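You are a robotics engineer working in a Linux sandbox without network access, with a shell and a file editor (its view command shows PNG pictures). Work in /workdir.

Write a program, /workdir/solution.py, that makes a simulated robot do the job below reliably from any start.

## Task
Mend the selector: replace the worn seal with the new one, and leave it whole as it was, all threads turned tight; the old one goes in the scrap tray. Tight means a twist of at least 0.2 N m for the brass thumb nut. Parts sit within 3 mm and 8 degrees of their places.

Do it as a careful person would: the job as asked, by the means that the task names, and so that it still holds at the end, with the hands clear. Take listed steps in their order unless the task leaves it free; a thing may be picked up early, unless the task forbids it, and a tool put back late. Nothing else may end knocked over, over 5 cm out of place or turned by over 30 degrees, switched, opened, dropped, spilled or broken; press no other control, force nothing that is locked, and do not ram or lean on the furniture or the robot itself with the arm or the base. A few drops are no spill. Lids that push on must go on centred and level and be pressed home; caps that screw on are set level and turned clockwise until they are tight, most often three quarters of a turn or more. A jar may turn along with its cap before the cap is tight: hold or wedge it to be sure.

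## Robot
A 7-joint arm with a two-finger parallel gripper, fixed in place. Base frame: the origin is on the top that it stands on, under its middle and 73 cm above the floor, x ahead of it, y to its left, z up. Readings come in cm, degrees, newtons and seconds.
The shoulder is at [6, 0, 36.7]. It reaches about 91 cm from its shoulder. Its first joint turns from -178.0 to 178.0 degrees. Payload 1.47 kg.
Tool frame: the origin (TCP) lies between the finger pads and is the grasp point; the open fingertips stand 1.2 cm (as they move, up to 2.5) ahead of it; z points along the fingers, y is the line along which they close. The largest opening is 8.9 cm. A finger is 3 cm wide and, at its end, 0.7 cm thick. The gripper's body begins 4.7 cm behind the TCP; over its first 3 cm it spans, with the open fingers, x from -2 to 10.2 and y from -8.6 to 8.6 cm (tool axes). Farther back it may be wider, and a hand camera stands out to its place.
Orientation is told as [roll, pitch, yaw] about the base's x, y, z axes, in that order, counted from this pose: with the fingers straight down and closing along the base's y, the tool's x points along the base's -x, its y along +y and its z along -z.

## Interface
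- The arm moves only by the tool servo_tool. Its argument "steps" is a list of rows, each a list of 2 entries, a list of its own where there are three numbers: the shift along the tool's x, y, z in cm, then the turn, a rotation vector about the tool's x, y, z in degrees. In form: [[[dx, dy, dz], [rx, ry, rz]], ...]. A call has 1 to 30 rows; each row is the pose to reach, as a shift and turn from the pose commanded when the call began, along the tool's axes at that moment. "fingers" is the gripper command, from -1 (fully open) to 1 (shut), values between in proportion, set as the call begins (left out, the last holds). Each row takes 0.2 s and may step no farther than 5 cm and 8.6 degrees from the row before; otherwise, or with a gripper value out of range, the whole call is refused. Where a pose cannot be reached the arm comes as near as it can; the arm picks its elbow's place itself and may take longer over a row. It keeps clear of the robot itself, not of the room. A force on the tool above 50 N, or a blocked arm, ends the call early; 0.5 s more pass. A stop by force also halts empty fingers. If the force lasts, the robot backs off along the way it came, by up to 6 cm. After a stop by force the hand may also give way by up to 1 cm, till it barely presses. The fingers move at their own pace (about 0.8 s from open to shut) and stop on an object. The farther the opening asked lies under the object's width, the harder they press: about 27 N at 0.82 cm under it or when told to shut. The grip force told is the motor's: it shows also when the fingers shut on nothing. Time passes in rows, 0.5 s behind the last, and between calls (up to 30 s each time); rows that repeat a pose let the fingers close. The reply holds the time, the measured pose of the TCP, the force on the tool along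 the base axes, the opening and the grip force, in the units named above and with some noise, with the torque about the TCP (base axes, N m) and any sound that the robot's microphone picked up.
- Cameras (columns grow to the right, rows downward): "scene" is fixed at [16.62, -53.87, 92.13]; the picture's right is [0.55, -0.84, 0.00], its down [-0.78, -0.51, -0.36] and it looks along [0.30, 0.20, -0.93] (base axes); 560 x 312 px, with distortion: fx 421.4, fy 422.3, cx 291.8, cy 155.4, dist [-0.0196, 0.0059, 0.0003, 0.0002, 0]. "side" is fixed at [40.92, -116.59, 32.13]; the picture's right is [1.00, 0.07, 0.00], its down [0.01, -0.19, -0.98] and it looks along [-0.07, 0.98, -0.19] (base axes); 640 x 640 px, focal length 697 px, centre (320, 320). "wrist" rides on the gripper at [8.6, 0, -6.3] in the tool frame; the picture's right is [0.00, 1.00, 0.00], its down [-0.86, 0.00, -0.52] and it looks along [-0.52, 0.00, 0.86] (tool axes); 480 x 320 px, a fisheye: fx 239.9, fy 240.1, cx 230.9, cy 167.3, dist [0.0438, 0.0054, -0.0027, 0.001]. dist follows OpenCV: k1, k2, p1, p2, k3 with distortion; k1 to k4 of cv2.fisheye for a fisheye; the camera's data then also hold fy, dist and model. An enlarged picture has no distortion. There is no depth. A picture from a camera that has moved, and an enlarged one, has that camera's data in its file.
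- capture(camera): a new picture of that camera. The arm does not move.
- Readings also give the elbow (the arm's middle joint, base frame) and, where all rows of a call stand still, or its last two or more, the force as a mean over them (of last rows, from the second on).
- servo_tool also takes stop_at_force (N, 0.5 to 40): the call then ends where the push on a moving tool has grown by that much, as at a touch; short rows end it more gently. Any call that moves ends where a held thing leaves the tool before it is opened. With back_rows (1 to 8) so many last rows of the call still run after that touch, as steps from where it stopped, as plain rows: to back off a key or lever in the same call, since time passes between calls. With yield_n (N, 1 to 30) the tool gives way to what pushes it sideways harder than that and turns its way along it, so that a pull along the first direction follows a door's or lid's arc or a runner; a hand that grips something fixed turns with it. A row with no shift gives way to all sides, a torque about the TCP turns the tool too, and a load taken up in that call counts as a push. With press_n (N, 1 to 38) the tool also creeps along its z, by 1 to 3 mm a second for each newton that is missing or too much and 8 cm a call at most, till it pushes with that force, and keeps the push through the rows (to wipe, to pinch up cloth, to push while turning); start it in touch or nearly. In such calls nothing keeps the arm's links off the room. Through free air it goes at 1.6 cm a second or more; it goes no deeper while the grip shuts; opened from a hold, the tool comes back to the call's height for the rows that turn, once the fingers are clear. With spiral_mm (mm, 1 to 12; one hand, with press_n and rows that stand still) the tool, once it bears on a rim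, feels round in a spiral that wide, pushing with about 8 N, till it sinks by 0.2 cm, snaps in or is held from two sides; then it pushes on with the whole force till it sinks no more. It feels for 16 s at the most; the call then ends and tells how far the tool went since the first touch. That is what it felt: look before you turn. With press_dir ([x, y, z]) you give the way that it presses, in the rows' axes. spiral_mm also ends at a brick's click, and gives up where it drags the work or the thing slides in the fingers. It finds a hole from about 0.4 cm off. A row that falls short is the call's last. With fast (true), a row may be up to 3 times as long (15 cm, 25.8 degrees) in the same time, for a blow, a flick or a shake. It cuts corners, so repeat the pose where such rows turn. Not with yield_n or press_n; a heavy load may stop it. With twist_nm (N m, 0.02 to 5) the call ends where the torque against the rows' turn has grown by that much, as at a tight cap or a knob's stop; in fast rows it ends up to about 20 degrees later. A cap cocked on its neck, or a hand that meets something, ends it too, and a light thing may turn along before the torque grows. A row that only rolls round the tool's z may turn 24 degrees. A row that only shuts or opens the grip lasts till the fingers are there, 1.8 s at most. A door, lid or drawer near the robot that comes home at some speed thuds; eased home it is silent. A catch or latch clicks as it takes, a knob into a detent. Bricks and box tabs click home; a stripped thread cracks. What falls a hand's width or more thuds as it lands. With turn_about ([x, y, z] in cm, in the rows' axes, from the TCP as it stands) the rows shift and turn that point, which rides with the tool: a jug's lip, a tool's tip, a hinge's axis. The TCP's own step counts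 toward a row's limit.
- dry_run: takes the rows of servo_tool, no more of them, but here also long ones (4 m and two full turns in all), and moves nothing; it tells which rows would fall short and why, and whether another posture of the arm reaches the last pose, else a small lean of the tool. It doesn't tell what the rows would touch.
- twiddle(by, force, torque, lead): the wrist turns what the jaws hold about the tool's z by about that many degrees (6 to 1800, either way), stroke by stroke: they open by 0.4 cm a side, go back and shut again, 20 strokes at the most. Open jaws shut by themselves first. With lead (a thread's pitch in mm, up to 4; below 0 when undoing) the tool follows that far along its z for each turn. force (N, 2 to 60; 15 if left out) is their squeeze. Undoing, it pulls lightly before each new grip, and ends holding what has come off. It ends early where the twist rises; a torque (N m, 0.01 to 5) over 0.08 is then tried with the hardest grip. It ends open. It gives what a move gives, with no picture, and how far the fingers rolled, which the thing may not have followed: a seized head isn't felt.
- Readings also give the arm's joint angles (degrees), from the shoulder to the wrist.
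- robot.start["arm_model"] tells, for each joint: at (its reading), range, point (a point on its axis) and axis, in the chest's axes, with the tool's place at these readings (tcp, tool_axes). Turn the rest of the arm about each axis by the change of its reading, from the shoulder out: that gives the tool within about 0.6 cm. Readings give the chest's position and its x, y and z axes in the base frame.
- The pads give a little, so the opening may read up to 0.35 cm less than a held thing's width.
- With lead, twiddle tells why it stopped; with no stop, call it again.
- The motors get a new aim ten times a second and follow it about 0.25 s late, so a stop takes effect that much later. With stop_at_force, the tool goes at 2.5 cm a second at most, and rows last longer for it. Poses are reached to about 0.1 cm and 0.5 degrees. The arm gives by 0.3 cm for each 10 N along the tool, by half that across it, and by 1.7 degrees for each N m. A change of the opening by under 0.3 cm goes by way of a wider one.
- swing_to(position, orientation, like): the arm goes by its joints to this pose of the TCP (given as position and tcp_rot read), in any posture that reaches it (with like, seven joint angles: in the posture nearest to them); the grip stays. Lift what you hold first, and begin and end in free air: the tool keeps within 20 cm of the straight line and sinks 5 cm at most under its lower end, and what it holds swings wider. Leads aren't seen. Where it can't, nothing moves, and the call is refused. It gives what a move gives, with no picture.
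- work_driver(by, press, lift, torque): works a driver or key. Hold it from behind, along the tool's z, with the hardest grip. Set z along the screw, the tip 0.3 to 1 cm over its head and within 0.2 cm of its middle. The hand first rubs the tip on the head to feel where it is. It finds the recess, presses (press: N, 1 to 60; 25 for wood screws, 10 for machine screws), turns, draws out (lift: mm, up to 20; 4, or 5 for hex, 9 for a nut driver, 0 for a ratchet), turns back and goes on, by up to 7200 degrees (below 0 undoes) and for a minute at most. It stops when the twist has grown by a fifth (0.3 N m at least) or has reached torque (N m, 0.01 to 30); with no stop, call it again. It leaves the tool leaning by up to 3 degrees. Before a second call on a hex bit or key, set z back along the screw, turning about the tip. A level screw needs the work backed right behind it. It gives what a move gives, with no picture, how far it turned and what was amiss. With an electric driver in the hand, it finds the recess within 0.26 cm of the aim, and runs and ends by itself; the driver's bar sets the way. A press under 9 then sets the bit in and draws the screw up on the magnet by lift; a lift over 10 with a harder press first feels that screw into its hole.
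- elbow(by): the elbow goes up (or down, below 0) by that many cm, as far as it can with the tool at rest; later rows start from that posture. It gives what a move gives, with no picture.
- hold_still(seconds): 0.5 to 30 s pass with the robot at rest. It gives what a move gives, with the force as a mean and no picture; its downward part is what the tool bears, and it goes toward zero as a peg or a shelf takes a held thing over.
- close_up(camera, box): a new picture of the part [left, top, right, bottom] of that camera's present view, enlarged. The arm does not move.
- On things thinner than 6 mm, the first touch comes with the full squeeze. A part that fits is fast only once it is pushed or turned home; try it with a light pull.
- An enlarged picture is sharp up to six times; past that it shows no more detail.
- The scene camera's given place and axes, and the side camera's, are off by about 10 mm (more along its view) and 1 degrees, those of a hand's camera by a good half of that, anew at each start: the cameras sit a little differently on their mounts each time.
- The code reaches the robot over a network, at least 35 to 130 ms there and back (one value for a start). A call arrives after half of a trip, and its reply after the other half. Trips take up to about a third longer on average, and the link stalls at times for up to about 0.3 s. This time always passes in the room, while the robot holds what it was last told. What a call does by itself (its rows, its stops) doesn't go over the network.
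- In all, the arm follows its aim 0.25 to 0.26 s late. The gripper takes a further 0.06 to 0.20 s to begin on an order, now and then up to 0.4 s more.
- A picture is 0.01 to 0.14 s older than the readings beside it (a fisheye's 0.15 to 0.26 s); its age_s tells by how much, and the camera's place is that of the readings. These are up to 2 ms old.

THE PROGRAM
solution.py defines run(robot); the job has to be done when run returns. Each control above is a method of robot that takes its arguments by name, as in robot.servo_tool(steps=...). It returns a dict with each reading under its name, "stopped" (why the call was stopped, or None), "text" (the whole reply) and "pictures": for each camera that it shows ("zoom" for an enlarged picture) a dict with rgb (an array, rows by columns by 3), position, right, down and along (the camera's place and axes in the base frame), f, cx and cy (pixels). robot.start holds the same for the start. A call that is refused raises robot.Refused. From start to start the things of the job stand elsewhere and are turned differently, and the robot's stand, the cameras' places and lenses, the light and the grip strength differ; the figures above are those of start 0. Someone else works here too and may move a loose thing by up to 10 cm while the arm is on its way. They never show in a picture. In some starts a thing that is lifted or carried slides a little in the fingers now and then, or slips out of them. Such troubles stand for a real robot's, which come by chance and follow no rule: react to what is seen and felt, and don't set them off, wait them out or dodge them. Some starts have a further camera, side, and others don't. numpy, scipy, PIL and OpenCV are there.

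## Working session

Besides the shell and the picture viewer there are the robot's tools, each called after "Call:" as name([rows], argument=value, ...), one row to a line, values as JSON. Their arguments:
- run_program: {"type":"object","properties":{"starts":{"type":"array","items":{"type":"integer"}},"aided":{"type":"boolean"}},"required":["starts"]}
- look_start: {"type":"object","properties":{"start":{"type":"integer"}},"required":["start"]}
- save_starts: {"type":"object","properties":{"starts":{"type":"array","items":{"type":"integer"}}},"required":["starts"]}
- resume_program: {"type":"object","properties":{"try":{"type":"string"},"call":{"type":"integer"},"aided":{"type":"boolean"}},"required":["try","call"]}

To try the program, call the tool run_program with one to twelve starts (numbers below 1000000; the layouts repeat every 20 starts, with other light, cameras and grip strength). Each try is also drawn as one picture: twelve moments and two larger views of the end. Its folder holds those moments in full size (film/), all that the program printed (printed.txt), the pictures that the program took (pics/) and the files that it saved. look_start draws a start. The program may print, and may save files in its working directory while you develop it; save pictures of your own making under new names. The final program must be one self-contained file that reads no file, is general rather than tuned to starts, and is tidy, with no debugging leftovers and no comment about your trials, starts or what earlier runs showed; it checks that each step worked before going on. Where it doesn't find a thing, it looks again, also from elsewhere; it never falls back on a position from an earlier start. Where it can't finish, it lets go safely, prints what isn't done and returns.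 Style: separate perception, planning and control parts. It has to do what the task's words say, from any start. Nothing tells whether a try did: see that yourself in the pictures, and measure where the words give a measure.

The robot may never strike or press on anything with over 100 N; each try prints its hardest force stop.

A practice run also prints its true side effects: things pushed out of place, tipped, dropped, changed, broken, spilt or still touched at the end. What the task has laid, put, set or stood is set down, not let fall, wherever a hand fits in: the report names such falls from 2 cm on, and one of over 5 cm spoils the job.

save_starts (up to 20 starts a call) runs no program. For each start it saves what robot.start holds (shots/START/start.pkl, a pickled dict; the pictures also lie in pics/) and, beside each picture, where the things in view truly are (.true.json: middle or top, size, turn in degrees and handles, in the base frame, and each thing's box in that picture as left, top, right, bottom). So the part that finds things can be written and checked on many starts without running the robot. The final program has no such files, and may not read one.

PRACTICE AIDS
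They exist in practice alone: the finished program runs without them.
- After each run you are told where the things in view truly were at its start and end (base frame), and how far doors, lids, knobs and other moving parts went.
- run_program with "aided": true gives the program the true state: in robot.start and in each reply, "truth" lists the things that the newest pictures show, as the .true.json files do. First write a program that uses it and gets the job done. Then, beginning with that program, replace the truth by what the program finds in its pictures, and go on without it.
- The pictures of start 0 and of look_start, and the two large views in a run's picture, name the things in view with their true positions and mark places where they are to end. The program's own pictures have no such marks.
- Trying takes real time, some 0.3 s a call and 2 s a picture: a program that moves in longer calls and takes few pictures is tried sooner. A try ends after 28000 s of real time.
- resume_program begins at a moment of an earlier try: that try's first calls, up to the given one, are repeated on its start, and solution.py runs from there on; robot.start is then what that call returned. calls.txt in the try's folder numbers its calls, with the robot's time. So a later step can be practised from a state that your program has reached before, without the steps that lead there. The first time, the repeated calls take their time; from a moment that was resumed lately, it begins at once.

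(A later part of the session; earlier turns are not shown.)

Call:
run_program(starts=[40,41,46,52,55,56,57], aided=true)

```text
start 40: the program ran to its end; ended at 1420 s after 847 calls; force stops 0; side effects: valve nut1 on the floor; picture: runs/063_start40/film.png
truly, at the start (base frame, cm): new seal middle [27.9, -24.9, 0.6], turned 105.0 degrees; stator head middle [44.9, -35.7, 8.0], turned -45.0 degrees; brass thumb nut middle [40.8, -31.6, 8.1], turned -45.0 degrees; brass thumb nut middle [49.0, -39.8, 8.1], turned -45.0 degrees; worn seal middle [44.9, -35.7, 5.9], turned -45.0 degrees; scrap tray top [53.5, -49.3, 0.4], turned -7.0 degrees
truly, at the end (base frame, cm): new seal middle [44.9, -35.7, 5.9], turned 135.0 degrees; stator head middle [44.9, -35.8, 8.0], turned -45.0 degrees; brass thumb nut middle [40.8, -31.6, 8.1], turned -99.0 degrees; worn seal middle [53.4, -49.3, 1.0], turned -63.0 degrees; scrap tray top [53.5, -49.3, 0.4], turned -7.0 degrees; leaflet middle [64.4, -20.2, 13.3], turned -55.0 degrees; scrap tray middle [53.5, -49.3, 1.4], turned -7.0 degrees; pipette tip middle [15.9, 7.4, 3.0], turned -45.0 degrees; pipette tip middle [18.7, 10.3, 3.0], turned -45.0 degrees; reagent tube middle [21.6, 13.1, 3.2], turned -45.0 degrees; reagent tube middle [24.4, 15.9, 3.2], turned -45.0 degrees; filter cartridge middle [27.2, 18.7, 3.5], turned -45.0 degrees; filter cartridge middle [30.1, 21.6, 3.5], turned -45.0 degrees

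near [-8,1,9] {(-16,12,1):90}
far  [6,-4,9] {(6,-6,1):0}
near [-6,0,9] {(-27,0,1):0}<near nut~.>
near [-9,1,9] {(-10,7,1):90}<near nut~.><near nut~.>
far  [6,-4,9] {(5,-51,-72):180}Stopped: the far nut was not found. Not done: screw the far nut on; tighten both nuts; see that the worn seal is still in the tray.

start 41: the program ran to its end; ended at 1936 s after 1021 calls; force stops 0; side effects: none; picture: runs/063_start41/film.png
truly, at the start (base frame, cm): new seal middle [41.0, 7.1, 0.6], turned -133.0 degrees; stator head middle [67.0, 6.5, 8.0], turned 0.0 degrees; brass thumb nut middle [61.2, 6.5, 8.1], turned 0.0 degrees; brass thumb nut middle [72.8, 6.5, 8.1], turned 0.0 degrees; worn seal middle [67.0, 6.5, 5.9], turned 0.0 degrees; scrap tray top [87.3, 9.0, 0.4], turned -17.0 degrees
truly, at the end (base frame, cm): new seal middle [67.0, 6.4, 5.9], turned 180.0 degrees; stator head middle [67.0, 6.4, 8.0], turned 0.0 degrees; brass thumb nut middle [61.2, 6.5, 8.1], turned 80.0 degrees; brass thumb nut middle [72.8, 6.5, 8.1], turned -69.0 degrees; worn seal middle [86.9, 9.0, 1.0], turned 25.0 degrees; scrap tray top [87.4, 9.0, 0.4], turned -17.0 degrees; scrap tray middle [87.4, 9.0, 1.4], turned -17.0 degrees; leaflet middle [57.4, 32.0, 13.3], turned -6.0 degrees

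near [-8,1,10] {(-17,-1,1):180}
far  [5,-5,9] {(3,-6,1):46}<something lies where far nut was to g><something lies where far nut was to g><something lies where far nut was to g><something lies where far nut was to g><something lies where far nut was to g><something lies where far nut was to g><something lies where far nut was to g><something lies where far nut was to g><something lies where far nut was to g><something lies where far nut was to g><far nut slipped out of fingers.>
near [-8,0,9] {(-18,15,1):180}<near nut~.><near nut~.>
near [-9,0,9] {(-22,1,1):180}<near nut~.><near nut~.>
far  [5,1,11] {(3,1,8):0}
far  [5,0,11] {(5,0,8):14}<far nut~.>

start 46: the program ran to its end; ended at 748 s after 428 calls; force stops 0; side effects: valve nut1 on the floor; picture: runs/063_start46/film.png
truly, at the start (base frame, cm): new seal middle [24.9, -21.8, 0.6], turned 58.0 degrees; stator head middle [41.4, -25.1, 8.0], turned -45.0 degrees; brass thumb nut middle [37.3, -21.0, 8.1], turned -45.0 degrees; brass thumb nut middle [45.5, -29.2, 8.1], turned -45.0 degrees; worn seal middle [41.4, -25.1, 5.9], turned -45.0 degrees; scrap tray top [58.7, -36.2, 0.4], turned -55.0 degrees; leaflet middle [56.7, -8.3, 13.3], turned -48.0 degrees; scrap tray middle [58.7, -36.2, 1.4], turned -55.0 degrees
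truly, at the end (base frame, cm): new seal middle [24.9, -21.8, 0.6], turned 58.0 degrees; stator head middle [41.3, -25.1, 8.0], turned -45.0 degrees; brass thumb nut middle [38.8, -36.7, 0.8], turned -12.0 degrees; brass thumb nut middle [73.4, -110.6, -71.8], turned 145.0 degrees; worn seal middle [41.4, -25.1, 5.9], turned -45.0 degrees; scrap tray top [58.7, -36.2, 0.4], turned -55.0 degrees; scrap tray middle [58.7, -36.2, 1.4], turned -55.0 degrees; leaflet middle [56.7, -8.3, 13.3], turned -48.0 degrees

near [-5,-2,9] {(2,-8,1):180}
far  [8,-2,9] {(83,-38,-72):90}Stopped: the far nut was not found. Not done: take the far nut off; lift the stator head off; put the worn seal in the scrap tray; fit the new seal; put the stator head back; screw the near nut on; screw the far nut on; tighten both nuts; see that the worn seal is still in the tray.

start 52: the program ran to its end; ended at 977 s after 599 calls; force stops 0; side effects: none; picture: runs/063_start52/film.png
truly, at the start (base frame, cm): new seal middle [16.3, -25.8, 0.6], turned -172.0 degrees; stator head middle [34.3, -25.1, 8.0], turned -45.0 degrees; brass thumb nut middle [30.2, -21.0, 8.1], turned -45.0 degrees; brass thumb nut middle [38.4, -29.2, 8.1], turned -45.0 degrees; worn seal middle [34.3, -25.1, 5.9], turned -45.0 degrees; scrap tray top [45.0, -38.9, 0.4], turned 75.0 degrees; scrap tray middle [45.0, -38.9, 1.4], turned 75.0 degrees
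truly, at the end (base frame, cm): new seal middle [16.2, -16.4, 0.6], turned -163.0 degrees; stator head middle [28.6, -33.6, 1.5], turned -49.0 degrees; brass thumb nut middle [37.5, -13.9, 0.8], turned -70.0 degrees; brass thumb nut middle [47.3, -4.7, 0.9], turned 15.0 degrees; worn seal middle [45.0, -38.9, 1.0], turned -48.0 degrees; scrap tray top [45.0, -38.9, 0.4], turned 75.0 degrees; scrap tray middle [45.0, -38.9, 1.4], turned 75.0 degrees

near [-4,5,10] {(0,14,1):180}
far  [6,1,10] {(-5,24,1):16}<hand met something.><new seal is not there.><there is no room to grasp new seal.><there is no room to grasp new seal.><there is no room to grasp new seal.><there is no room to grasp new seal.><there is no room to grasp new seal.><there is no room to grasp new seal.><there is no room to grasp new seal.><there is no room to grasp new seal.><there is no room to grasp new seal.><there is no room to grasp new seal.><there is no room to grasp new seal.><there is no room to grasp new seal.><there is no room to grasp new seal.><there is no room to grasp new seal.><there is no room to grasp new seal.><there is no room to grasp new seal.><there is no room to grasp new seal.><there is no room to grasp new seal.><there is no room to grasp new seal.><there is no room to grasp new seal.><there is no room to grasp new seal.><there is no room to grasp new seal.><there is no room to grasp new seal.>Stopped: 24 tries failed. Not done: fit the new seal; put the stator head back; screw the near nut on; screw the far nut on; tighten both nuts; see that the worn seal is still in the tray.

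start 55: the program ran to its end; ended at 1744 s after 971 calls; force stops 0; side effects: none; picture: runs/063_start55/film.png
truly, at the start (base frame, cm): new seal middle [60.6, -22.8, 0.6], turned 1.0 degrees; stator head middle [52.0, -35.7, 8.0], turned -45.0 degrees; brass thumb nut middle [47.9, -31.6, 8.1], turned -45.0 degrees; brass thumb nut middle [56.1, -39.8, 8.1], turned -45.0 degrees; worn seal middle [52.0, -35.7, 5.9], turned -45.0 degrees; scrap tray top [67.2, -43.9, 0.4], turned -141.0 degrees; leaflet middle [74.2, -12.4, 13.3], turned -44.0 degrees; pipette tip middle [25.8, 10.3, 3.0], turned -45.0 degrees; reagent tube middle [28.6, 13.1, 3.2], turned -45.0 degrees; reagent tube middle [31.5, 15.9, 3.2], turned -45.0 degrees; pipette tip middle [23.0, 7.4, 3.0], turned -45.0 degrees; filter cartridge middle [34.3, 18.7, 3.5], turned -45.0 degrees; filter cartridge middle [37.1, 21.6, 3.5], turned -45.0 degrees; filter module middle [23.8, 19.7, 2.1], turned -42.0 degrees
truly, at the end (base frame, cm): new seal middle [52.0, -35.7, 5.9], turned -46.0 degrees; stator head middle [52.0, -35.7, 8.0], turned -46.0 degrees; brass thumb nut middle [47.9, -31.6, 8.1], turned 109.0 degrees; brass thumb nut middle [56.1, -39.8, 8.1], turned -141.0 degrees; worn seal middle [67.2, -43.8, 1.0], turned -32.0 degrees; scrap tray top [67.2, -43.9, 0.4], turned -141.0 degrees; scrap tray middle [67.2, -43.9, 1.4], turned -141.0 degrees; leaflet middle [74.2, -12.4, 13.3], turned -44.0 degrees

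near [-8,2,9] {(-19,6,1):180}
far  [5,4,9] {(-12,3,1):90}
near [-8,0,9] {(-15,2,1):180}<near nut~.><near nut~.>
near [-7,0,9] {(-22,8,1):90}<near nut~.>
far  [-5,3,11] {(-7,6,1):90}<far nut~.><far nut slipped out of fingers.><far nut~.>
far  [4,0,12] {(6,9,1):90}<far nut~.><far nut~.><far nut hangs on its thread.>

start 56: the program ran to its end; ended at 1502 s after 893 calls; force stops 0; side effects: none; picture: runs/063_start56/film.png
truly, at the start (base frame, cm): new seal middle [42.1, -34.0, 0.6], turned 145.0 degrees; stator head middle [44.9, -28.6, 8.0], turned -45.0 degrees; brass thumb nut middle [40.8, -24.5, 8.1], turned -45.0 degrees; brass thumb nut middle [49.0, -32.7, 8.1], turned -45.0 degrees; worn seal middle [44.9, -28.6, 5.9], turned -45.0 degrees; scrap tray top [57.4, -45.2, 0.4], turned -10.0 degrees; scrap tray middle [57.4, -45.2, 1.4], turned -10.0 degrees; leaflet middle [59.5, -9.9, 13.3], turned -49.0 degrees
truly, at the end (base frame, cm): new seal middle [44.9, -28.7, 5.9], turned -45.0 degrees; stator head middle [44.8, -28.6, 8.0], turned -45.0 degrees; brass thumb nut middle [40.8, -24.5, 8.1], turned -18.0 degrees; brass thumb nut middle [49.0, -32.7, 8.1], turned -18.0 degrees; worn seal middle [57.5, -45.3, 1.0], turned -55.0 degrees; scrap tray top [57.5, -45.3, 0.4], turned -10.0 degrees; scrap tray middle [57.5, -45.3, 1.4], turned -10.0 degrees; leaflet middle [59.5, -9.9, 13.3], turned -49.0 degrees

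near [-8,2,9] {(-15,3,1):0}
far  [8,-5,9] {(13,-21,1):180}<new seal~.>
near [-9,1,9] {(-17,11,1):0}
near [-9,3,9] {(-10,6,1):0}<near nut slipped out of fingers.><near nut~.><near nut~.><near nut~.>
far  [5,0,11] {(4,0,8):0}
far  [5,0,11] {(4,0,9):90}<far nut~.><far nut~.>

start 57: the program ran to its end; ended at 1552 s after 881 calls; force stops 0; side effects: none; picture: runs/063_start57/film.png
truly, at the start (base frame, cm): new seal middle [35.6, -17.9, 0.6], turned -78.0 degrees; stator head middle [44.9, -35.7, 8.0], turned -45.0 degrees; brass thumb nut middle [40.8, -31.6, 8.1], turned -45.0 degrees; brass thumb nut middle [49.0, -39.8, 8.1], turned -45.0 degrees; worn seal middle [44.9, -35.7, 5.9], turned -45.0 degrees; scrap tray top [58.4, -47.5, 0.4], turned -51.0 degrees; filter cartridge middle [30.1, 21.6, 3.5], turned -45.0 degrees; filter cartridge middle [27.2, 18.7, 3.5], turned -45.0 degrees; reagent tube middle [24.4, 15.9, 3.2], turned -45.0 degrees; reagent tube middle [21.6, 13.1, 3.2], turned -45.0 degrees; leaflet middle [69.3, -18.8, 13.3], turned -27.0 degrees; pipette tip middle [18.7, 10.3, 3.0], turned -45.0 degrees; pipette tip middle [15.9, 7.4, 3.0], turned -45.0 degrees; tip module middle [23.4, 26.8, 2.1], turned -52.0 degrees
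truly, at the end (base frame, cm): new seal middle [44.9, -35.8, 5.9], turned -45.0 degrees; stator head middle [44.9, -35.7, 8.0], turned -46.0 degrees; brass thumb nut middle [40.8, -31.6, 8.1], turned 109.0 degrees; brass thumb nut middle [49.0, -39.8, 8.1], turned -4.0 degrees; worn seal middle [58.6, -47.5, 1.0], turned 0.0 degrees; scrap tray top [58.5, -47.5, 0.4], turned -51.0 degrees; scrap tray middle [58.5, -47.5, 1.4], turned -51.0 degrees; leaflet middle [69.7, -17.5, 13.3], turned -31.0 degrees

near [-8,0,10] {(-7,-23,1):90}
far  [6,2,9] {(6,1,8):15}
near [-8,0,9] {(-28,-1,1):90}<near nut~.><near nut~.>
near [-7,0,9] {(-13,0,1):0}<near nut~.>
far  [6,1,9] {(7,11,1):180}<far nut~.>
far  [-7,5,11] {(-11,13,1):90}<far nut~.><far nut~.>
```

```bash
cd /workdir && ls && wc -l src/*
```

```text
cal.pkl
contact.py
dbg_a.py
dbg_base.py
dbg_drop.py
dbg_flip.py
dbg_gather.py
dbg_log.py
dbg_nd.py
dbg_nd2.py
dbg_sd.py
dbg_t.py
depth.py
dev.py
e1.py
ed.py
ld.sh
leafmove.py
lg.sh
lib0.py
lint.py
ll.sh
lo.sh
mk.sh
mont.py
pics
runs
shots
solution.py
src
start0
strokes.py
t1.py
t2.py
t3.py
t_cal.py
t_coarse.py
t_col.py
t_grasp.py
t_loc.py
t_map.py
t_nut.py
t_nut2.py
t_nut3.py
t_nut4.py
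t_park.py
t_plan.py
v
vm.py
vn.py
  149 src/a_head.py
  153 src/b_view.py
  185 src/c_fit.py
  179 src/d_parts.py
  103 src/e_hand.py
  302 src/f_plan.py
  200 src/g_control.py
  611 src/h_job.py
 1882 total
```

```bash
cd /workdir && cat src/a_head.py src/e*.py src/f*.py
```

```text
"""Replace the worn seal of the selector valve.

The program has four parts: perception (pictures to poses), planning (poses to
grasps, places and paths), control (moves of the arm) and the job, which runs
the steps and checks each one. Lengths are in cm, angles in degrees.
"""
from dataclasses import dataclass
from itertools import combinations, islice, product

import cv2
import numpy as np
from scipy import ndimage
from scipy.optimize import least_squares
from scipy.spatial.transform import Rotation

# ============================================================================
# Sizes of the things. A part's frame is in the middle of its underside.
# ============================================================================

BODY_SIZE, FOOT_SIZE = (15.0, 7.4, 4.5), (20.4, 2.4, 0.6)
STUD_X, STUD_TOP, STUD_WIDTH, POST_WIDTH = 5.8, 8.35, 0.6, 1.4
ROTOR_WIDTH, ROTOR_TOP, KEY_TOP = 4.0, 5.3, 6.1
PLATE_SEAT, NUT_SEAT = 6.5, 7.3
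THREAD_PITCH, THREAD_LENGTH = 0.1, 0.62
PLATE_ROCK = 95.0          # how much farther a nut turns while the plate's other end is free to rise
PROOF_TORQUES = (0.25, 0.23, 0.21, 0.2, 0.2)    # N m; a weak grip slips at the higher ones

NUT_RADIUS, NUT_HEIGHT = 1.26, 1.55
COLLAR_RADIUS, COLLAR_HEIGHT = 0.75, 0.5
SEAL_RADIUS, SEAL_HEIGHT = 1.6, 1.2
GROOVE_LENGTH, GROOVE_OFFSET = 1.12, 1.055
PLATE_SIZE = (14.4, 4.0, 0.8)
BOSS_RADIUS, BOSS_TOP, STATOR_HEIGHT, PORT_CIRCLE = 1.8, 2.4, 3.0, 1.1
TRAY_SIZE, TRAY_WALL, TRAY_FLOOR = (11.0, 9.0, 2.8), 0.5, 0.4

UP = np.array([0.0, 0.0, 1.0])


class Trouble(Exception):
    """A step did not work."""


class Blocked(Trouble):
    """The hand met something that was not known to be there."""


class BadGrip(Trouble):
    """The held part has to be set down and taken anew."""


class Lost(Trouble):
    """A thing is nowhere to be seen."""


# ============================================================================
# Geometry
# ============================================================================

def wrap(angle, period=360.0):
    return (angle + period / 2) % period - period / 2


def unit(vectors):
    vectors = np.asarray(vectors, float)
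    return vectors / np.maximum(np.linalg.norm(vectors, axis=-1, keepdims=True), 1e-12)


def heading(vector):
    return float(np.degrees(np.arctan2(vector[1], vector[0])))


def direction(angle):
    return np.array([np.cos(np.radians(angle)), np.sin(np.radians(angle)), 0.0])


def turn(vector):
    return Rotation.from_rotvec(np.array(vector, float), degrees=True).as_matrix()


def turn_vector(matrix):
    return Rotation.from_matrix(matrix).as_rotvec(degrees=True)


def turn_between(a, b):
    """The shortest rotation vector that takes unit vector a to b."""
    axis = np.cross(a, b)
    angle = np.degrees(np.arctan2(np.linalg.norm(axis), np.dot(a, b)))
    return angle * unit(axis if np.linalg.norm(axis) > 1e-9 else np.cross(a, [1.0, 0.0, 0.0]))


def flat_distance(a, b):
    return float(np.hypot(a[0] - b[0], a[1] - b[1]))


def ring(radius, heights, count=36):
    angles = np.arange(count) * 2 * np.pi / count
    return np.array([[radius * np.cos(a), radius * np.sin(a), z] for z in heights for a in angles])


def lattice(xs, ys, zs):
    return np.array([[x, y, z] for x in xs for y in ys for z in zs], float)


class Pose:
    """A place p and axes R (as columns)."""

    def __init__(self, p=(0, 0, 0), R=None):
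        self.p = np.array(p, float)
        self.R = np.eye(3) if R is None else np.array(R, float)

    @staticmethod
    def level(p, yaw=0.0):
        return Pose(p, turn(yaw * UP))

    def __matmul__(self, other):
        return Pose(self.apply(other.p), self.R @ other.R)

    def inverse(self):
        return Pose(-self.R.T @ self.p, self.R.T)

    def apply(self, points):
        return np.asarray(points, float) @ self.R.T + self.p

    def local(self, points):
        return (np.asarray(points, float) - self.p) @ self.R

    def shifted(self, by):
        return Pose(self.p + by, self.R)

    def at_height(self, z):
        return self.shifted((z - self.p[2]) * UP)

    def turned(self, vector, about):
        R = turn(vector)
        return Pose(about + R @ (self.p - about), R @ self.R)

    @property
    def axis(self):
        return self.R[:, 2]

    @property
    def yaw(self):
        return heading(self.R[:, 0])

    @property
    def tilt(self):
        return float(np.degrees(np.arccos(np.clip(self.R[2, 2], -1, 1))))


# ============================================================================
# Planning
# ============================================================================

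FULL_OPENING, HALF_FINGER = 8.9, 1.5
CAMERA_PLACE = (8.6, 0.0, -6.3)
TIP_CLEARANCE = 0.25
JAW_PLAY, RELEASE_PLAY = 1.3, 0.8    # how much wider than a part the fingers open to take and to leave it
MAX_SPIN, MAX_LEAN = 150.0, 55.0


def hand_axes(yaw, lean=(0, 0, 0)):
    """Tool axes for fingers down and turned by yaw, then leant by a rotation vector."""
    return turn(lean) @ turn(yaw * UP) @ np.diag([-1.0, 1.0, -1.0])


def yaw_and_lean(hand):
    lean = turn_between(-UP, hand.axis)
    return heading(-turn(-lean) @ hand.R[:, 0]), lean


def fingertip(opening):
    """How far the fingertips stand ahead of the TCP."""
    return float(np.interp(opening, [0, 1.2, 2.5, 3.2, 4, 5, 6, 7.5, 8.9],
                           [2.44, 2.56, 2.54, 2.52, 2.44, 2.30, 2.13, 1.75, 1.24]))


def hand_points(opening):
    """Points on the outside of the fingers, the gripper, its camera and the wrist, in the tool frame."""
    tip, across = fingertip(opening), np.linspace(-HALF_FINGER, HALF_FINGER, 5)

    def sides(*outward):
        return [side * (opening / 2 + y) for y in outward for side in (-1, 1)]

    swing = np.degrees(np.arccos((opening / 2 - 0.9) / 5.5)) - 50
    link = np.linspace((0, 3.9, 4.8), (0, 5.5, 1.6), 5) @ turn([-swing, 0, 0]) + (1.0, 3.5, -9.1)
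    return np.vstack([
        *(link * (x, y, 1) for x in (-1, 1) for y in (-1, 1)),
        lattice(across, sides(0, 0.9), tip - np.arange(5)),
        lattice((-0.8, 0, 0.8), sides(1.6), tip - np.arange(1, 5)),
        lattice((-1, 1), sides(2.3), [tip - 5]),
        lattice((-2, 0, 2), range(-4, 5, 2), [-4.7]),
        lattice((-3.7, 3.7), range(-5, 6, 2), [-7.5]),
        lattice((4, 5.5, 7, 8.5, 10, 11.5), np.linspace(-3, 3, 5), [-5.5]),
        lattice((-6, -4.8), np.linspace(-3, 3, 5), [-7.5, -11.5]),
        ring(6.0, [-12, -18, -24], 12)])


class Reach:
    """What the arm can reach, from the lengths in its model and the poses that it fell short of."""
    FOLDED = 21.0           # the wrist comes no nearer to the first joint's axis

    def __init__(self, start):
        model = start["arm_model"]
        points, tcp = np.array(model["point"], float), np.array(model["tcp"], float)
        tool_z = np.array(model["axis"][6], float)
        self.shoulder = np.array(start["chest position"]) + points[1] @ np.array(start["chest axes"])
        self.length = np.linalg.norm(points[3] - points[1]) + np.linalg.norm(points[5] - points[3])
        self.wrist_behind = abs(np.dot(tcp - points[5], tool_z))
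        self.wrist_aside = np.linalg.norm(np.cross(tcp - points[5], tool_z))
        self.missed = []

    def bearing(self, point):
        return heading(point - self.shoulder)

    def spin(self, hand):
        """The hand's turn away from the middle of the last joint's range."""
        return wrap(yaw_and_lean(hand)[0] - self.bearing(hand.p) - 180)

    def hand(self, point, spin=0.0, outward=0.0):
        """The hand at a point, with this spin, its fingers leant away from the robot."""
        bearing = self.bearing(np.asarray(point, float))
        return Pose(point, hand_axes(bearing + 180 + spin, outward * direction(bearing - 90)))

    def slack(self, hand):
        """How much farther the arm could stretch with the hand there."""
        flange = hand.p - self.wrist_behind * hand.axis - self.shoulder
        along = np.dot(flange, hand.axis)
        across = np.linalg.norm(flange - along * hand.axis) - self.wrist_aside
        return self.length - np.hypot(along, across)

    def elbow_room(self, hand):
        """How much farther the arm could fold with the hand there."""
        return flat_distance(hand.p - self.wrist_behind * hand.axis, self.shoulder) - self.FOLDED

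    def allows(self, hand):
        spin = self.spin(hand)
        missed = any(np.linalg.norm(hand.p - pose.p) < 4 and abs(spin - self.spin(pose)) < 25
                     for pose in self.missed)
        return self.slack(hand) > 0.8 and self.elbow_room(hand) > 0 and abs(spin) <= MAX_SPIN and not missed

    def between(self, start, goal, last_joint=0.0):
        """The way from start to goal as a function on 0..1, and the angle that it turns by."""
        (yaw, lean), (_, goal_lean) = yaw_and_lean(start), yaw_and_lean(goal)
        spin = wrap(self.spin(start) + last_joint) - last_joint
        swing = self.spin(goal) - spin + wrap(self.bearing(goal.p) - self.bearing(start.p))

        def pose(t):
            return Pose(start.p + t * (goal.p - start.p),
                        hand_axes(yaw + t * swing, lean + t * (goal_lean - lean)))
        return pose, abs(swing) + np.linalg.norm(goal_lean - lean)


def box_distance(points, pose, size):
    """Signed distances of points from a box that stands on the origin of pose."""
    half = np.array(size) / 2
    beyond = np.abs(pose.local(points) - half[2] * UP) - half
    return np.linalg.norm(np.maximum(beyond, 0), axis=-1) + np.minimum(beyond.max(axis=-1), 0)


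class World:
    """The valve, the loose things and a map of the table; whatever else is there counts as tall."""
    CELL, EXTENT = 0.5, 50.0
    UNKNOWN_SLOPE, UNKNOWN_HEIGHT = 2.5, 28.0
    ROBOT_STAND = (34.0, 34.0, 12.0)

    def __init__(self, valve, things):
        self.valve, self.things = valve, things
        self.studs = [valve.apply([x, 0, 0]) for x in (-STUD_X, STUD_X)]
        steps = np.arange(-self.EXTENT, self.EXTENT + self.CELL / 2, self.CELL)
        self.cells = valve.apply(lattice(steps, steps, [0])).reshape(len(steps), len(steps), 3)
        self.seen_bare, self.explained = np.zeros((2, len(steps), len(steps)), bool)
        self.bare_map = self.room_map = self.inland_map = None

    def map_table(self, views):
        """Adds the bare table in these pictures, and what the known things cover, to the map."""
        for view in views:
            self.seen_bare |= view.sample(table_mask(view, self.valve), self.cells, 0) > 0
        self.explained |= np.min([box_distance(self.cells, *box) for box in self.boxes()], axis=0) < 1.0
        unknown = ndimage.binary_opening(~(self.seen_bare | self.explained), disc(6 / self.CELL), border_value=1)
        depth = ndimage.distance_transform_edt
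        self.bare_map = depth(ndimage.binary_closing(self.seen_bare)) * self.CELL
        self.room_map = (depth(~unknown) - depth(unknown)) * self.CELL
        table = np.uint8(self.seen_bare | (box_distance(self.cells, self.valve, BODY_SIZE) < 1.0))
        self.inland_map = depth(cv2.fillConvexPoly(table, cv2.convexHull(cv2.findNonZero(table)), 1)) * self.CELL

    def _look_up(self, grid, points):
        cells = np.rint((self.valve.local(points)[..., :2] + self.EXTENT) / self.CELL).astype(int)
        cells = np.clip(cells, 0, len(grid) - 1)
        return grid[cells[..., 0], cells[..., 1]]

    def bare(self, points):
        """How far the table was seen bare round the points."""
        return self._look_up(self.bare_map, points)

    def room(self, points):
        """How far the points are, in plan, from the table's edge and from unknown things."""
        return self._look_up(self.room_map, points)

    def inland(self, points):
        """How far the points are from the table's edge."""
        return self._look_up(self.inland_map, points)

    def boxes(self, without=None):
        """Poses and sizes of boxes that hold the known things."""
        boxes = [(Pose(), self.ROBOT_STAND), (self.valve, BODY_SIZE), (self.valve, FOOT_SIZE),
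                 (self.valve, (ROTOR_WIDTH, ROTOR_WIDTH, ROTOR_TOP))]
        boxes += [(Pose(stud, self.valve.R), (width, width, top)) for stud in self.studs
                  for width, top in ((POST_WIDTH, PLATE_SEAT), (STUD_WIDTH, STUD_TOP))]
        for thing in self.things:
            if thing is not without and thing.pose is not None:
                boxes += [(thing.pose @ Pose(place), size) for place, size in thing.boxes]
        return boxes

    def ground(self, point, without=None):
        """Height of the highest broad surface under a point."""
        tops = [pose.p[2] + size[2] for pose, size in self.boxes(without)
                if min(size[:2]) > 2.5 and box_distance(point, pose.at_height(point[2]), size) < 0.5]
        return max([top for top in tops if top < point[2]], default=0.0)

    def may_bear(self, part, place, z):
        """Whether a part glimpsed at a place, lying on the height z, would be on the table or the valve."""
        on_table = self.room(place) > -0.6 * part.size[1] and box_distance(place, Pose(), self.ROBOT_STAND) > -2
        return on_table and abs(self.ground(place, part) - z) < 1.6

    def gap_under(self, part, pose):
        """How far over what bears it a part would be in this pose; a stud bears a nut at any height."""
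        if pose.tilt < 1 and any(flat_distance(pose.p, stud) < 0.3 for stud in self.studs):
            return 0.0
        return pose.apply(part.points)[:, 2].min() - self.ground(pose.apply(part.size[2] / 2 * UP), part)

    def clearances(self, points, without=None):
        """The least distance of the points from the known things, and from the unknown ones."""
        known = min(box_distance(points, *box).min() for box in self.boxes(without))
        z = points[..., 2]
        unknown = np.maximum(self.room(points) + z / self.UNKNOWN_SLOPE, z - self.UNKNOWN_HEIGHT).min()
        return known, unknown


@dataclass
class Grip:
    """A held part, the fingers' opening, its pose in the tool frame, and the pose that a picture then gave."""
    part: Part
    opening: float
    pose: Pose
    shown: Pose = None

    @property
    def slant(self):
        """The angle between the part's axis and the fingers."""
        return 180 - self.pose.tilt

    @property
    def overlap(self):
        """How much of the part's waist lies between the fingers."""
        width, _, top = self.part.waist
        return fingertip(width) - self.pose.apply(top * UP)[2]

    @property
    def points(self):
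        return self.pose.apply(self.part.points)

    def hand_for(self, pose):
        return pose @ self.pose.inverse()


class Planner:
    """Chooses poses of the hand that the arm reaches and that keep clear of everything."""
    CRUISE = 3.8

    def __init__(self, reach, world):
        self.reach, self.world = reach, world

    def _best(self, options, opening, part, what):
        """Of (cost, poses of the hand) the poses with the least cost and the most room."""
        body = hand_points(opening)
        best, least = None, np.inf
        for cost, hands in sorted(options, key=lambda option: option[0]):
            if cost >= least:
                break
            if not all(self.reach.allows(hand) and self.reach.allows(hand.shifted(6 * UP)) for hand in hands):
                continue
            points = np.array([hand.apply(body) for hand in hands])
            if points[:, body[:, 2] < -2, 2].min() < 1.2:
                continue
            known, unknown = self.world.clearances(points, part)
            cramp = max(7 - min(map(self.reach.elbow_room, hands)), 0)
            cost += 4 * max(1.0 - known, 0) + 1.5 * max(1.5 - unknown, 0) + 0.6 * cramp
            if known > 0.1 and unknown > -2 and cost < least:
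                best, least = hands, cost
        if best is None:
            raise Trouble(f"there is no room to {what}")
        return best

    def _effort(self, hand, now):
        """A small cost for turning the wrist, and a large one for ending near its limits."""
        spin = self.reach.spin(hand)
        return abs(spin - self.reach.spin(now)) / 900 + abs(spin) / 600 + max(abs(spin) - 100, 0) / 20

    def lookouts(self, point, spin, opening, part):
        """Two poses, with about this spin, from which the camera sees a point from above and aslant."""
        options = []
        for trial, outward, distance in product(range(-135, 136, 15), (-35, -20, 0, 20, 35), (9, 12, 16, 22)):
            hand = self.reach.hand(point, trial, outward)
            hands = [hand @ Pose([x, 0, -distance]) for x in (-7, 1)]
            sight_lines = np.array([np.linspace(point, hand.apply(CAMERA_PLACE), 12)[2:] for hand in hands])
            hidden = max(1.8 - self.world.clearances(sight_lines, part)[0], 0)
            astray = max(-min(self.world.room(hand.p) for hand in hands), 0)
            cost = abs(trial - spin) / 60 + abs(outward) / 15 + distance / 6 + 3 * hidden + astray / 2
            options.append((cost, hands))
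        return self._best(options, opening, part, f"look at the {part.name}")

    @staticmethod
    def _holds(part, lean):
        """Costs, offsets across the fingers and depths with which a leaning hand may hold the waist."""
        _, low, high = part.waist
        under = part.pose.apply([part.ledge * UP] if part.ledge else part.points)[:, 2].min()
        room = part.pose.apply((low + high) / 2 * UP)[2] - under - TIP_CLEARANCE
        aside, depth = 0.0, min(room, 1.0)
        if part.ledge:
            return [(0, aside, depth)]
        if lean:
            # One corner of a leaning finger comes lowest: hold the part near that corner.
            sin, cos = np.sin(np.radians(lean)), np.cos(np.radians(lean))
            depth = min(0.55, room / (sin + cos))
            aside = max(HALF_FINGER - (room - depth * cos) / sin, 0.0)
        # In a cramped spot, the fingers' edges or very tips have to do.
        holds = ((0, 0, depth), (3, 0.7, depth), (8, 1.15, depth), (9, 0, 0.2), (12, 1.3, 0.2))
        return [(cost, max(aside, offset), depth) for cost, offset, depth in holds]

    def grasp(self, part, now):
        """The hand round the part's waist, as nearly along the part's axis as there is room for."""
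        width, low, high = part.waist
        middle = part.pose.apply((low + high) / 2 * UP)
        first_yaw = heading(part.pose.axis) if part.toppled else self.reach.bearing(middle)
        options = []
        for lean in {0, 10, 20, 30, 40, 50, min(round(part.pose.tilt), MAX_LEAN)}:
            for yaw, side in product(range(0, 360, 10), (-1, 1)):
                askew = part.toppled and yaw % 180 != 0
                if askew and lean:
                    continue
                axes = hand_axes(first_yaw + yaw) @ turn([0, side * lean, 0])
                slant = np.linalg.norm(turn_between(-axes[:, 2], part.pose.axis))
                cost = slant / 8 + 25 * askew + self._effort(Pose(middle, axes), now)
                if isinstance(part, Stator):    # with this grasp it has to go back the same way round
                    at_seat = self.world.valve.at_height(PLATE_SEAT) @ part.pose.inverse() @ Pose(middle, axes)
                    cost += self._effort(at_seat, now) + 5 * (not self.reach.allows(at_seat))
                options += [(cost + extra, [Pose(middle, axes) @ Pose([side * aside, 0, depth - fingertip(width)])])
                            for extra, aside, depth in self._holds(part, lean)]
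        return self._best(options, width + JAW_PLAY, part, f"grasp the {part.name}")[0]

    def _resting(self, grip, place, axes):
        """The hand with these axes whose part is over a place, and part or fingers just touch down."""
        hand = Pose(place, axes)
        hand = hand.shifted(place - (hand @ grip.pose).apply(grip.part.size[2] / 2 * UP))
        tips = lattice((-HALF_FINGER, HALF_FINGER), [0], [fingertip(grip.part.waist[0])])
        return hand.shifted((place[2] - hand.apply(np.vstack([grip.points, tips]))[:, 2].min()) * UP)

    def _stances(self, grip):
        """Costs and poses of the hand that stand the part on the origin: upright, on edge, or else anyhow.

        A part on edge is taken up again by a leaning hand, whose pose is added so that it gets room too.
        """
        origin = np.zeros(3)
        for yaw in np.arange(0, 360, 30) + self.world.valve.yaw:
            axes = hand_axes(yaw)
            top = axes @ grip.pose.axis
            righting = turn_between(top, UP)
            leaning = Pose(1.5 * UP, hand_axes(heading(top), -MAX_LEAN * unit(righting))) @ Pose(-2 * UP)
            for tilt in (0, 15, 25, 90, 100, 108):
                if tilt % 90 == 0 or grip.slant > tilt + 10:
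                    hand = self._resting(grip, origin, turn(righting - tilt * unit(righting)) @ axes)
                    if tilt < 90 or grip.slant > 45:
                        yield tilt / 8, [hand] if tilt < 90 else [hand, leaning]
            yield 25, [self._resting(grip, origin, axes)]

    def parking(self, grip, now):
        """The hand that sets the held part down on bare table nearby, well away from the rest."""
        world, part = self.world, grip.part
        places = world.valve.apply(lattice(range(-28, 15, 2), range(-20, 21, 2), [0]))
        places = places[(world.bare(places) > 2.5) & (world.room(places) > 5)]
        options = []
        for cost, hands in self._stances(grip):
            feet = places[:, None] + hands[0].apply(grip.points) * [1, 1, 0]
            apart = np.min([box_distance(feet, pose.at_height(0), size).min(axis=1)
                            for pose, size in world.boxes(part)], axis=0)
            bare, room = world.bare(feet).min(axis=1), world.room(feet).min(axis=1)
            costs = cost + 0.8 * np.maximum(4.5 - apart, 0) + 0.25 * np.maximum(12 - room, 0)
            if 90 in part.rests:    # it may roll if it falls on the way
                costs += 0.12 * np.maximum(28 - world.inland(places), 0)
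            for index in np.flatnonzero((apart > 1.5) & (bare > 0.5)):
                there = [hand.shifted(places[index]) for hand in hands]
                strain = max(6 - self.reach.slack(there[0]), 16 - self.reach.elbow_room(there[0]), 0)
                way = flat_distance(there[0].p, now.p) / 12 + self._effort(there[0], now)
                options.append((costs[index] + way + 0.3 * strain, there))
        return self._best(options, part.waist[0] + RELEASE_PLAY, part, f"set the {part.name} down")[0]

    def scrapping(self, grip, tray, now):
        """The hand that holds the part just over the tray's floor, leaning out no more than it must."""
        options = []
        for place in tray.pose.apply(lattice((-2, -1, 0, 1, 2), (-1, 0, 1), [TRAY_FLOOR])):
            for spin, outward in product(range(-135, 136, 15), range(0, 51, 10)):
                hand = self.reach.hand(place, spin, outward)
                sideways = abs(hand.R[2, 1])
                if sideways < 0.2:
                    hand = self._resting(grip, place, hand.R)
                    cost = outward / 15 + 5 * sideways + flat_distance(place, tray.pose.p) / 3
                    cost += self._effort(hand, now)
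                    options += [(cost + 10 * gap, [hand.shifted(gap * UP)]) for gap in (0.5, 1.2)]
        return self._best(options, grip.part.waist[0] + RELEASE_PLAY, grip.part, "reach into the tray")[0]

    def seating(self, grip, seats, now):
        """The hand that holds the part in the handiest of these equivalent poses."""
        hands = [hand for hand in map(grip.hand_for, seats) if self.reach.allows(hand)]
        return min(hands, key=lambda hand: self._effort(hand, now), default=None)

    def _crossings(self, start, goal, grip):
        """Stops that take the stator over the valve's edge end first, since broadside a fall rolls it over."""
        valve = self.world.valve
        near, far = sorted((start, goal), key=lambda hand: flat_distance(hand.p, valve.p))
        crosses = flat_distance(near.p, valve.p) < 3 and flat_distance(far.p, valve.p) > 7
        if not (crosses and grip and isinstance(grip.part, Stator)):
            return
        beside = np.copysign(BODY_SIZE[1] / 2 + 5.5, valve.local(far.p)[1])
        for yaw in (-90, 90):
            stops = [grip.hand_for(valve @ Pose.level([0, y, 0], yaw)) for y in (0, beside)]
            if all(map(self.reach.allows, stops)):
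                yield stops if near is start else stops[::-1]

    def _raised(self, stops, body, part):
        """The stops, raised till these points of the tool frame keep clear on the way along them."""
        for height in np.arange(min(stop.p[2] for stop in stops), 40, 1.0):
            stops = [stop.at_height(max(stop.p[2], height)) for stop in stops]
            poses = []
            for start, goal in zip(stops, stops[1:]):
                way, angle = self.reach.between(start, goal)
                poses += map(way, np.linspace(0, 1, int(flat_distance(start.p, goal.p) + angle / 6) + 2))
            points = np.vstack([pose.apply(body) for pose in poses])
            known, unknown = self.world.clearances(points, part)
            if points[:, 2].min() > self.CRUISE and known > 1.0 and unknown > 0.5:
                break
        return stops

    def route(self, start, goal, opening, grip):
        """Waypoints up from start, across as low as is safe, and down to goal."""
        body = hand_points(opening) if grip is None else np.vstack([hand_points(opening), grip.points])

        def cost(stops):
            swing = np.abs(np.diff([self.reach.spin(stop) for stop in stops])).sum()
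            return max(stop.p[2] for stop in stops) + swing / 200 + 5 * (len(stops) == 2)

        ways = [[start, *stops, goal] for stops in ([], *self._crossings(start, goal, grip))]
        return [*min((self._raised(way, body, grip and grip.part) for way in ways), key=cost), goal]
```

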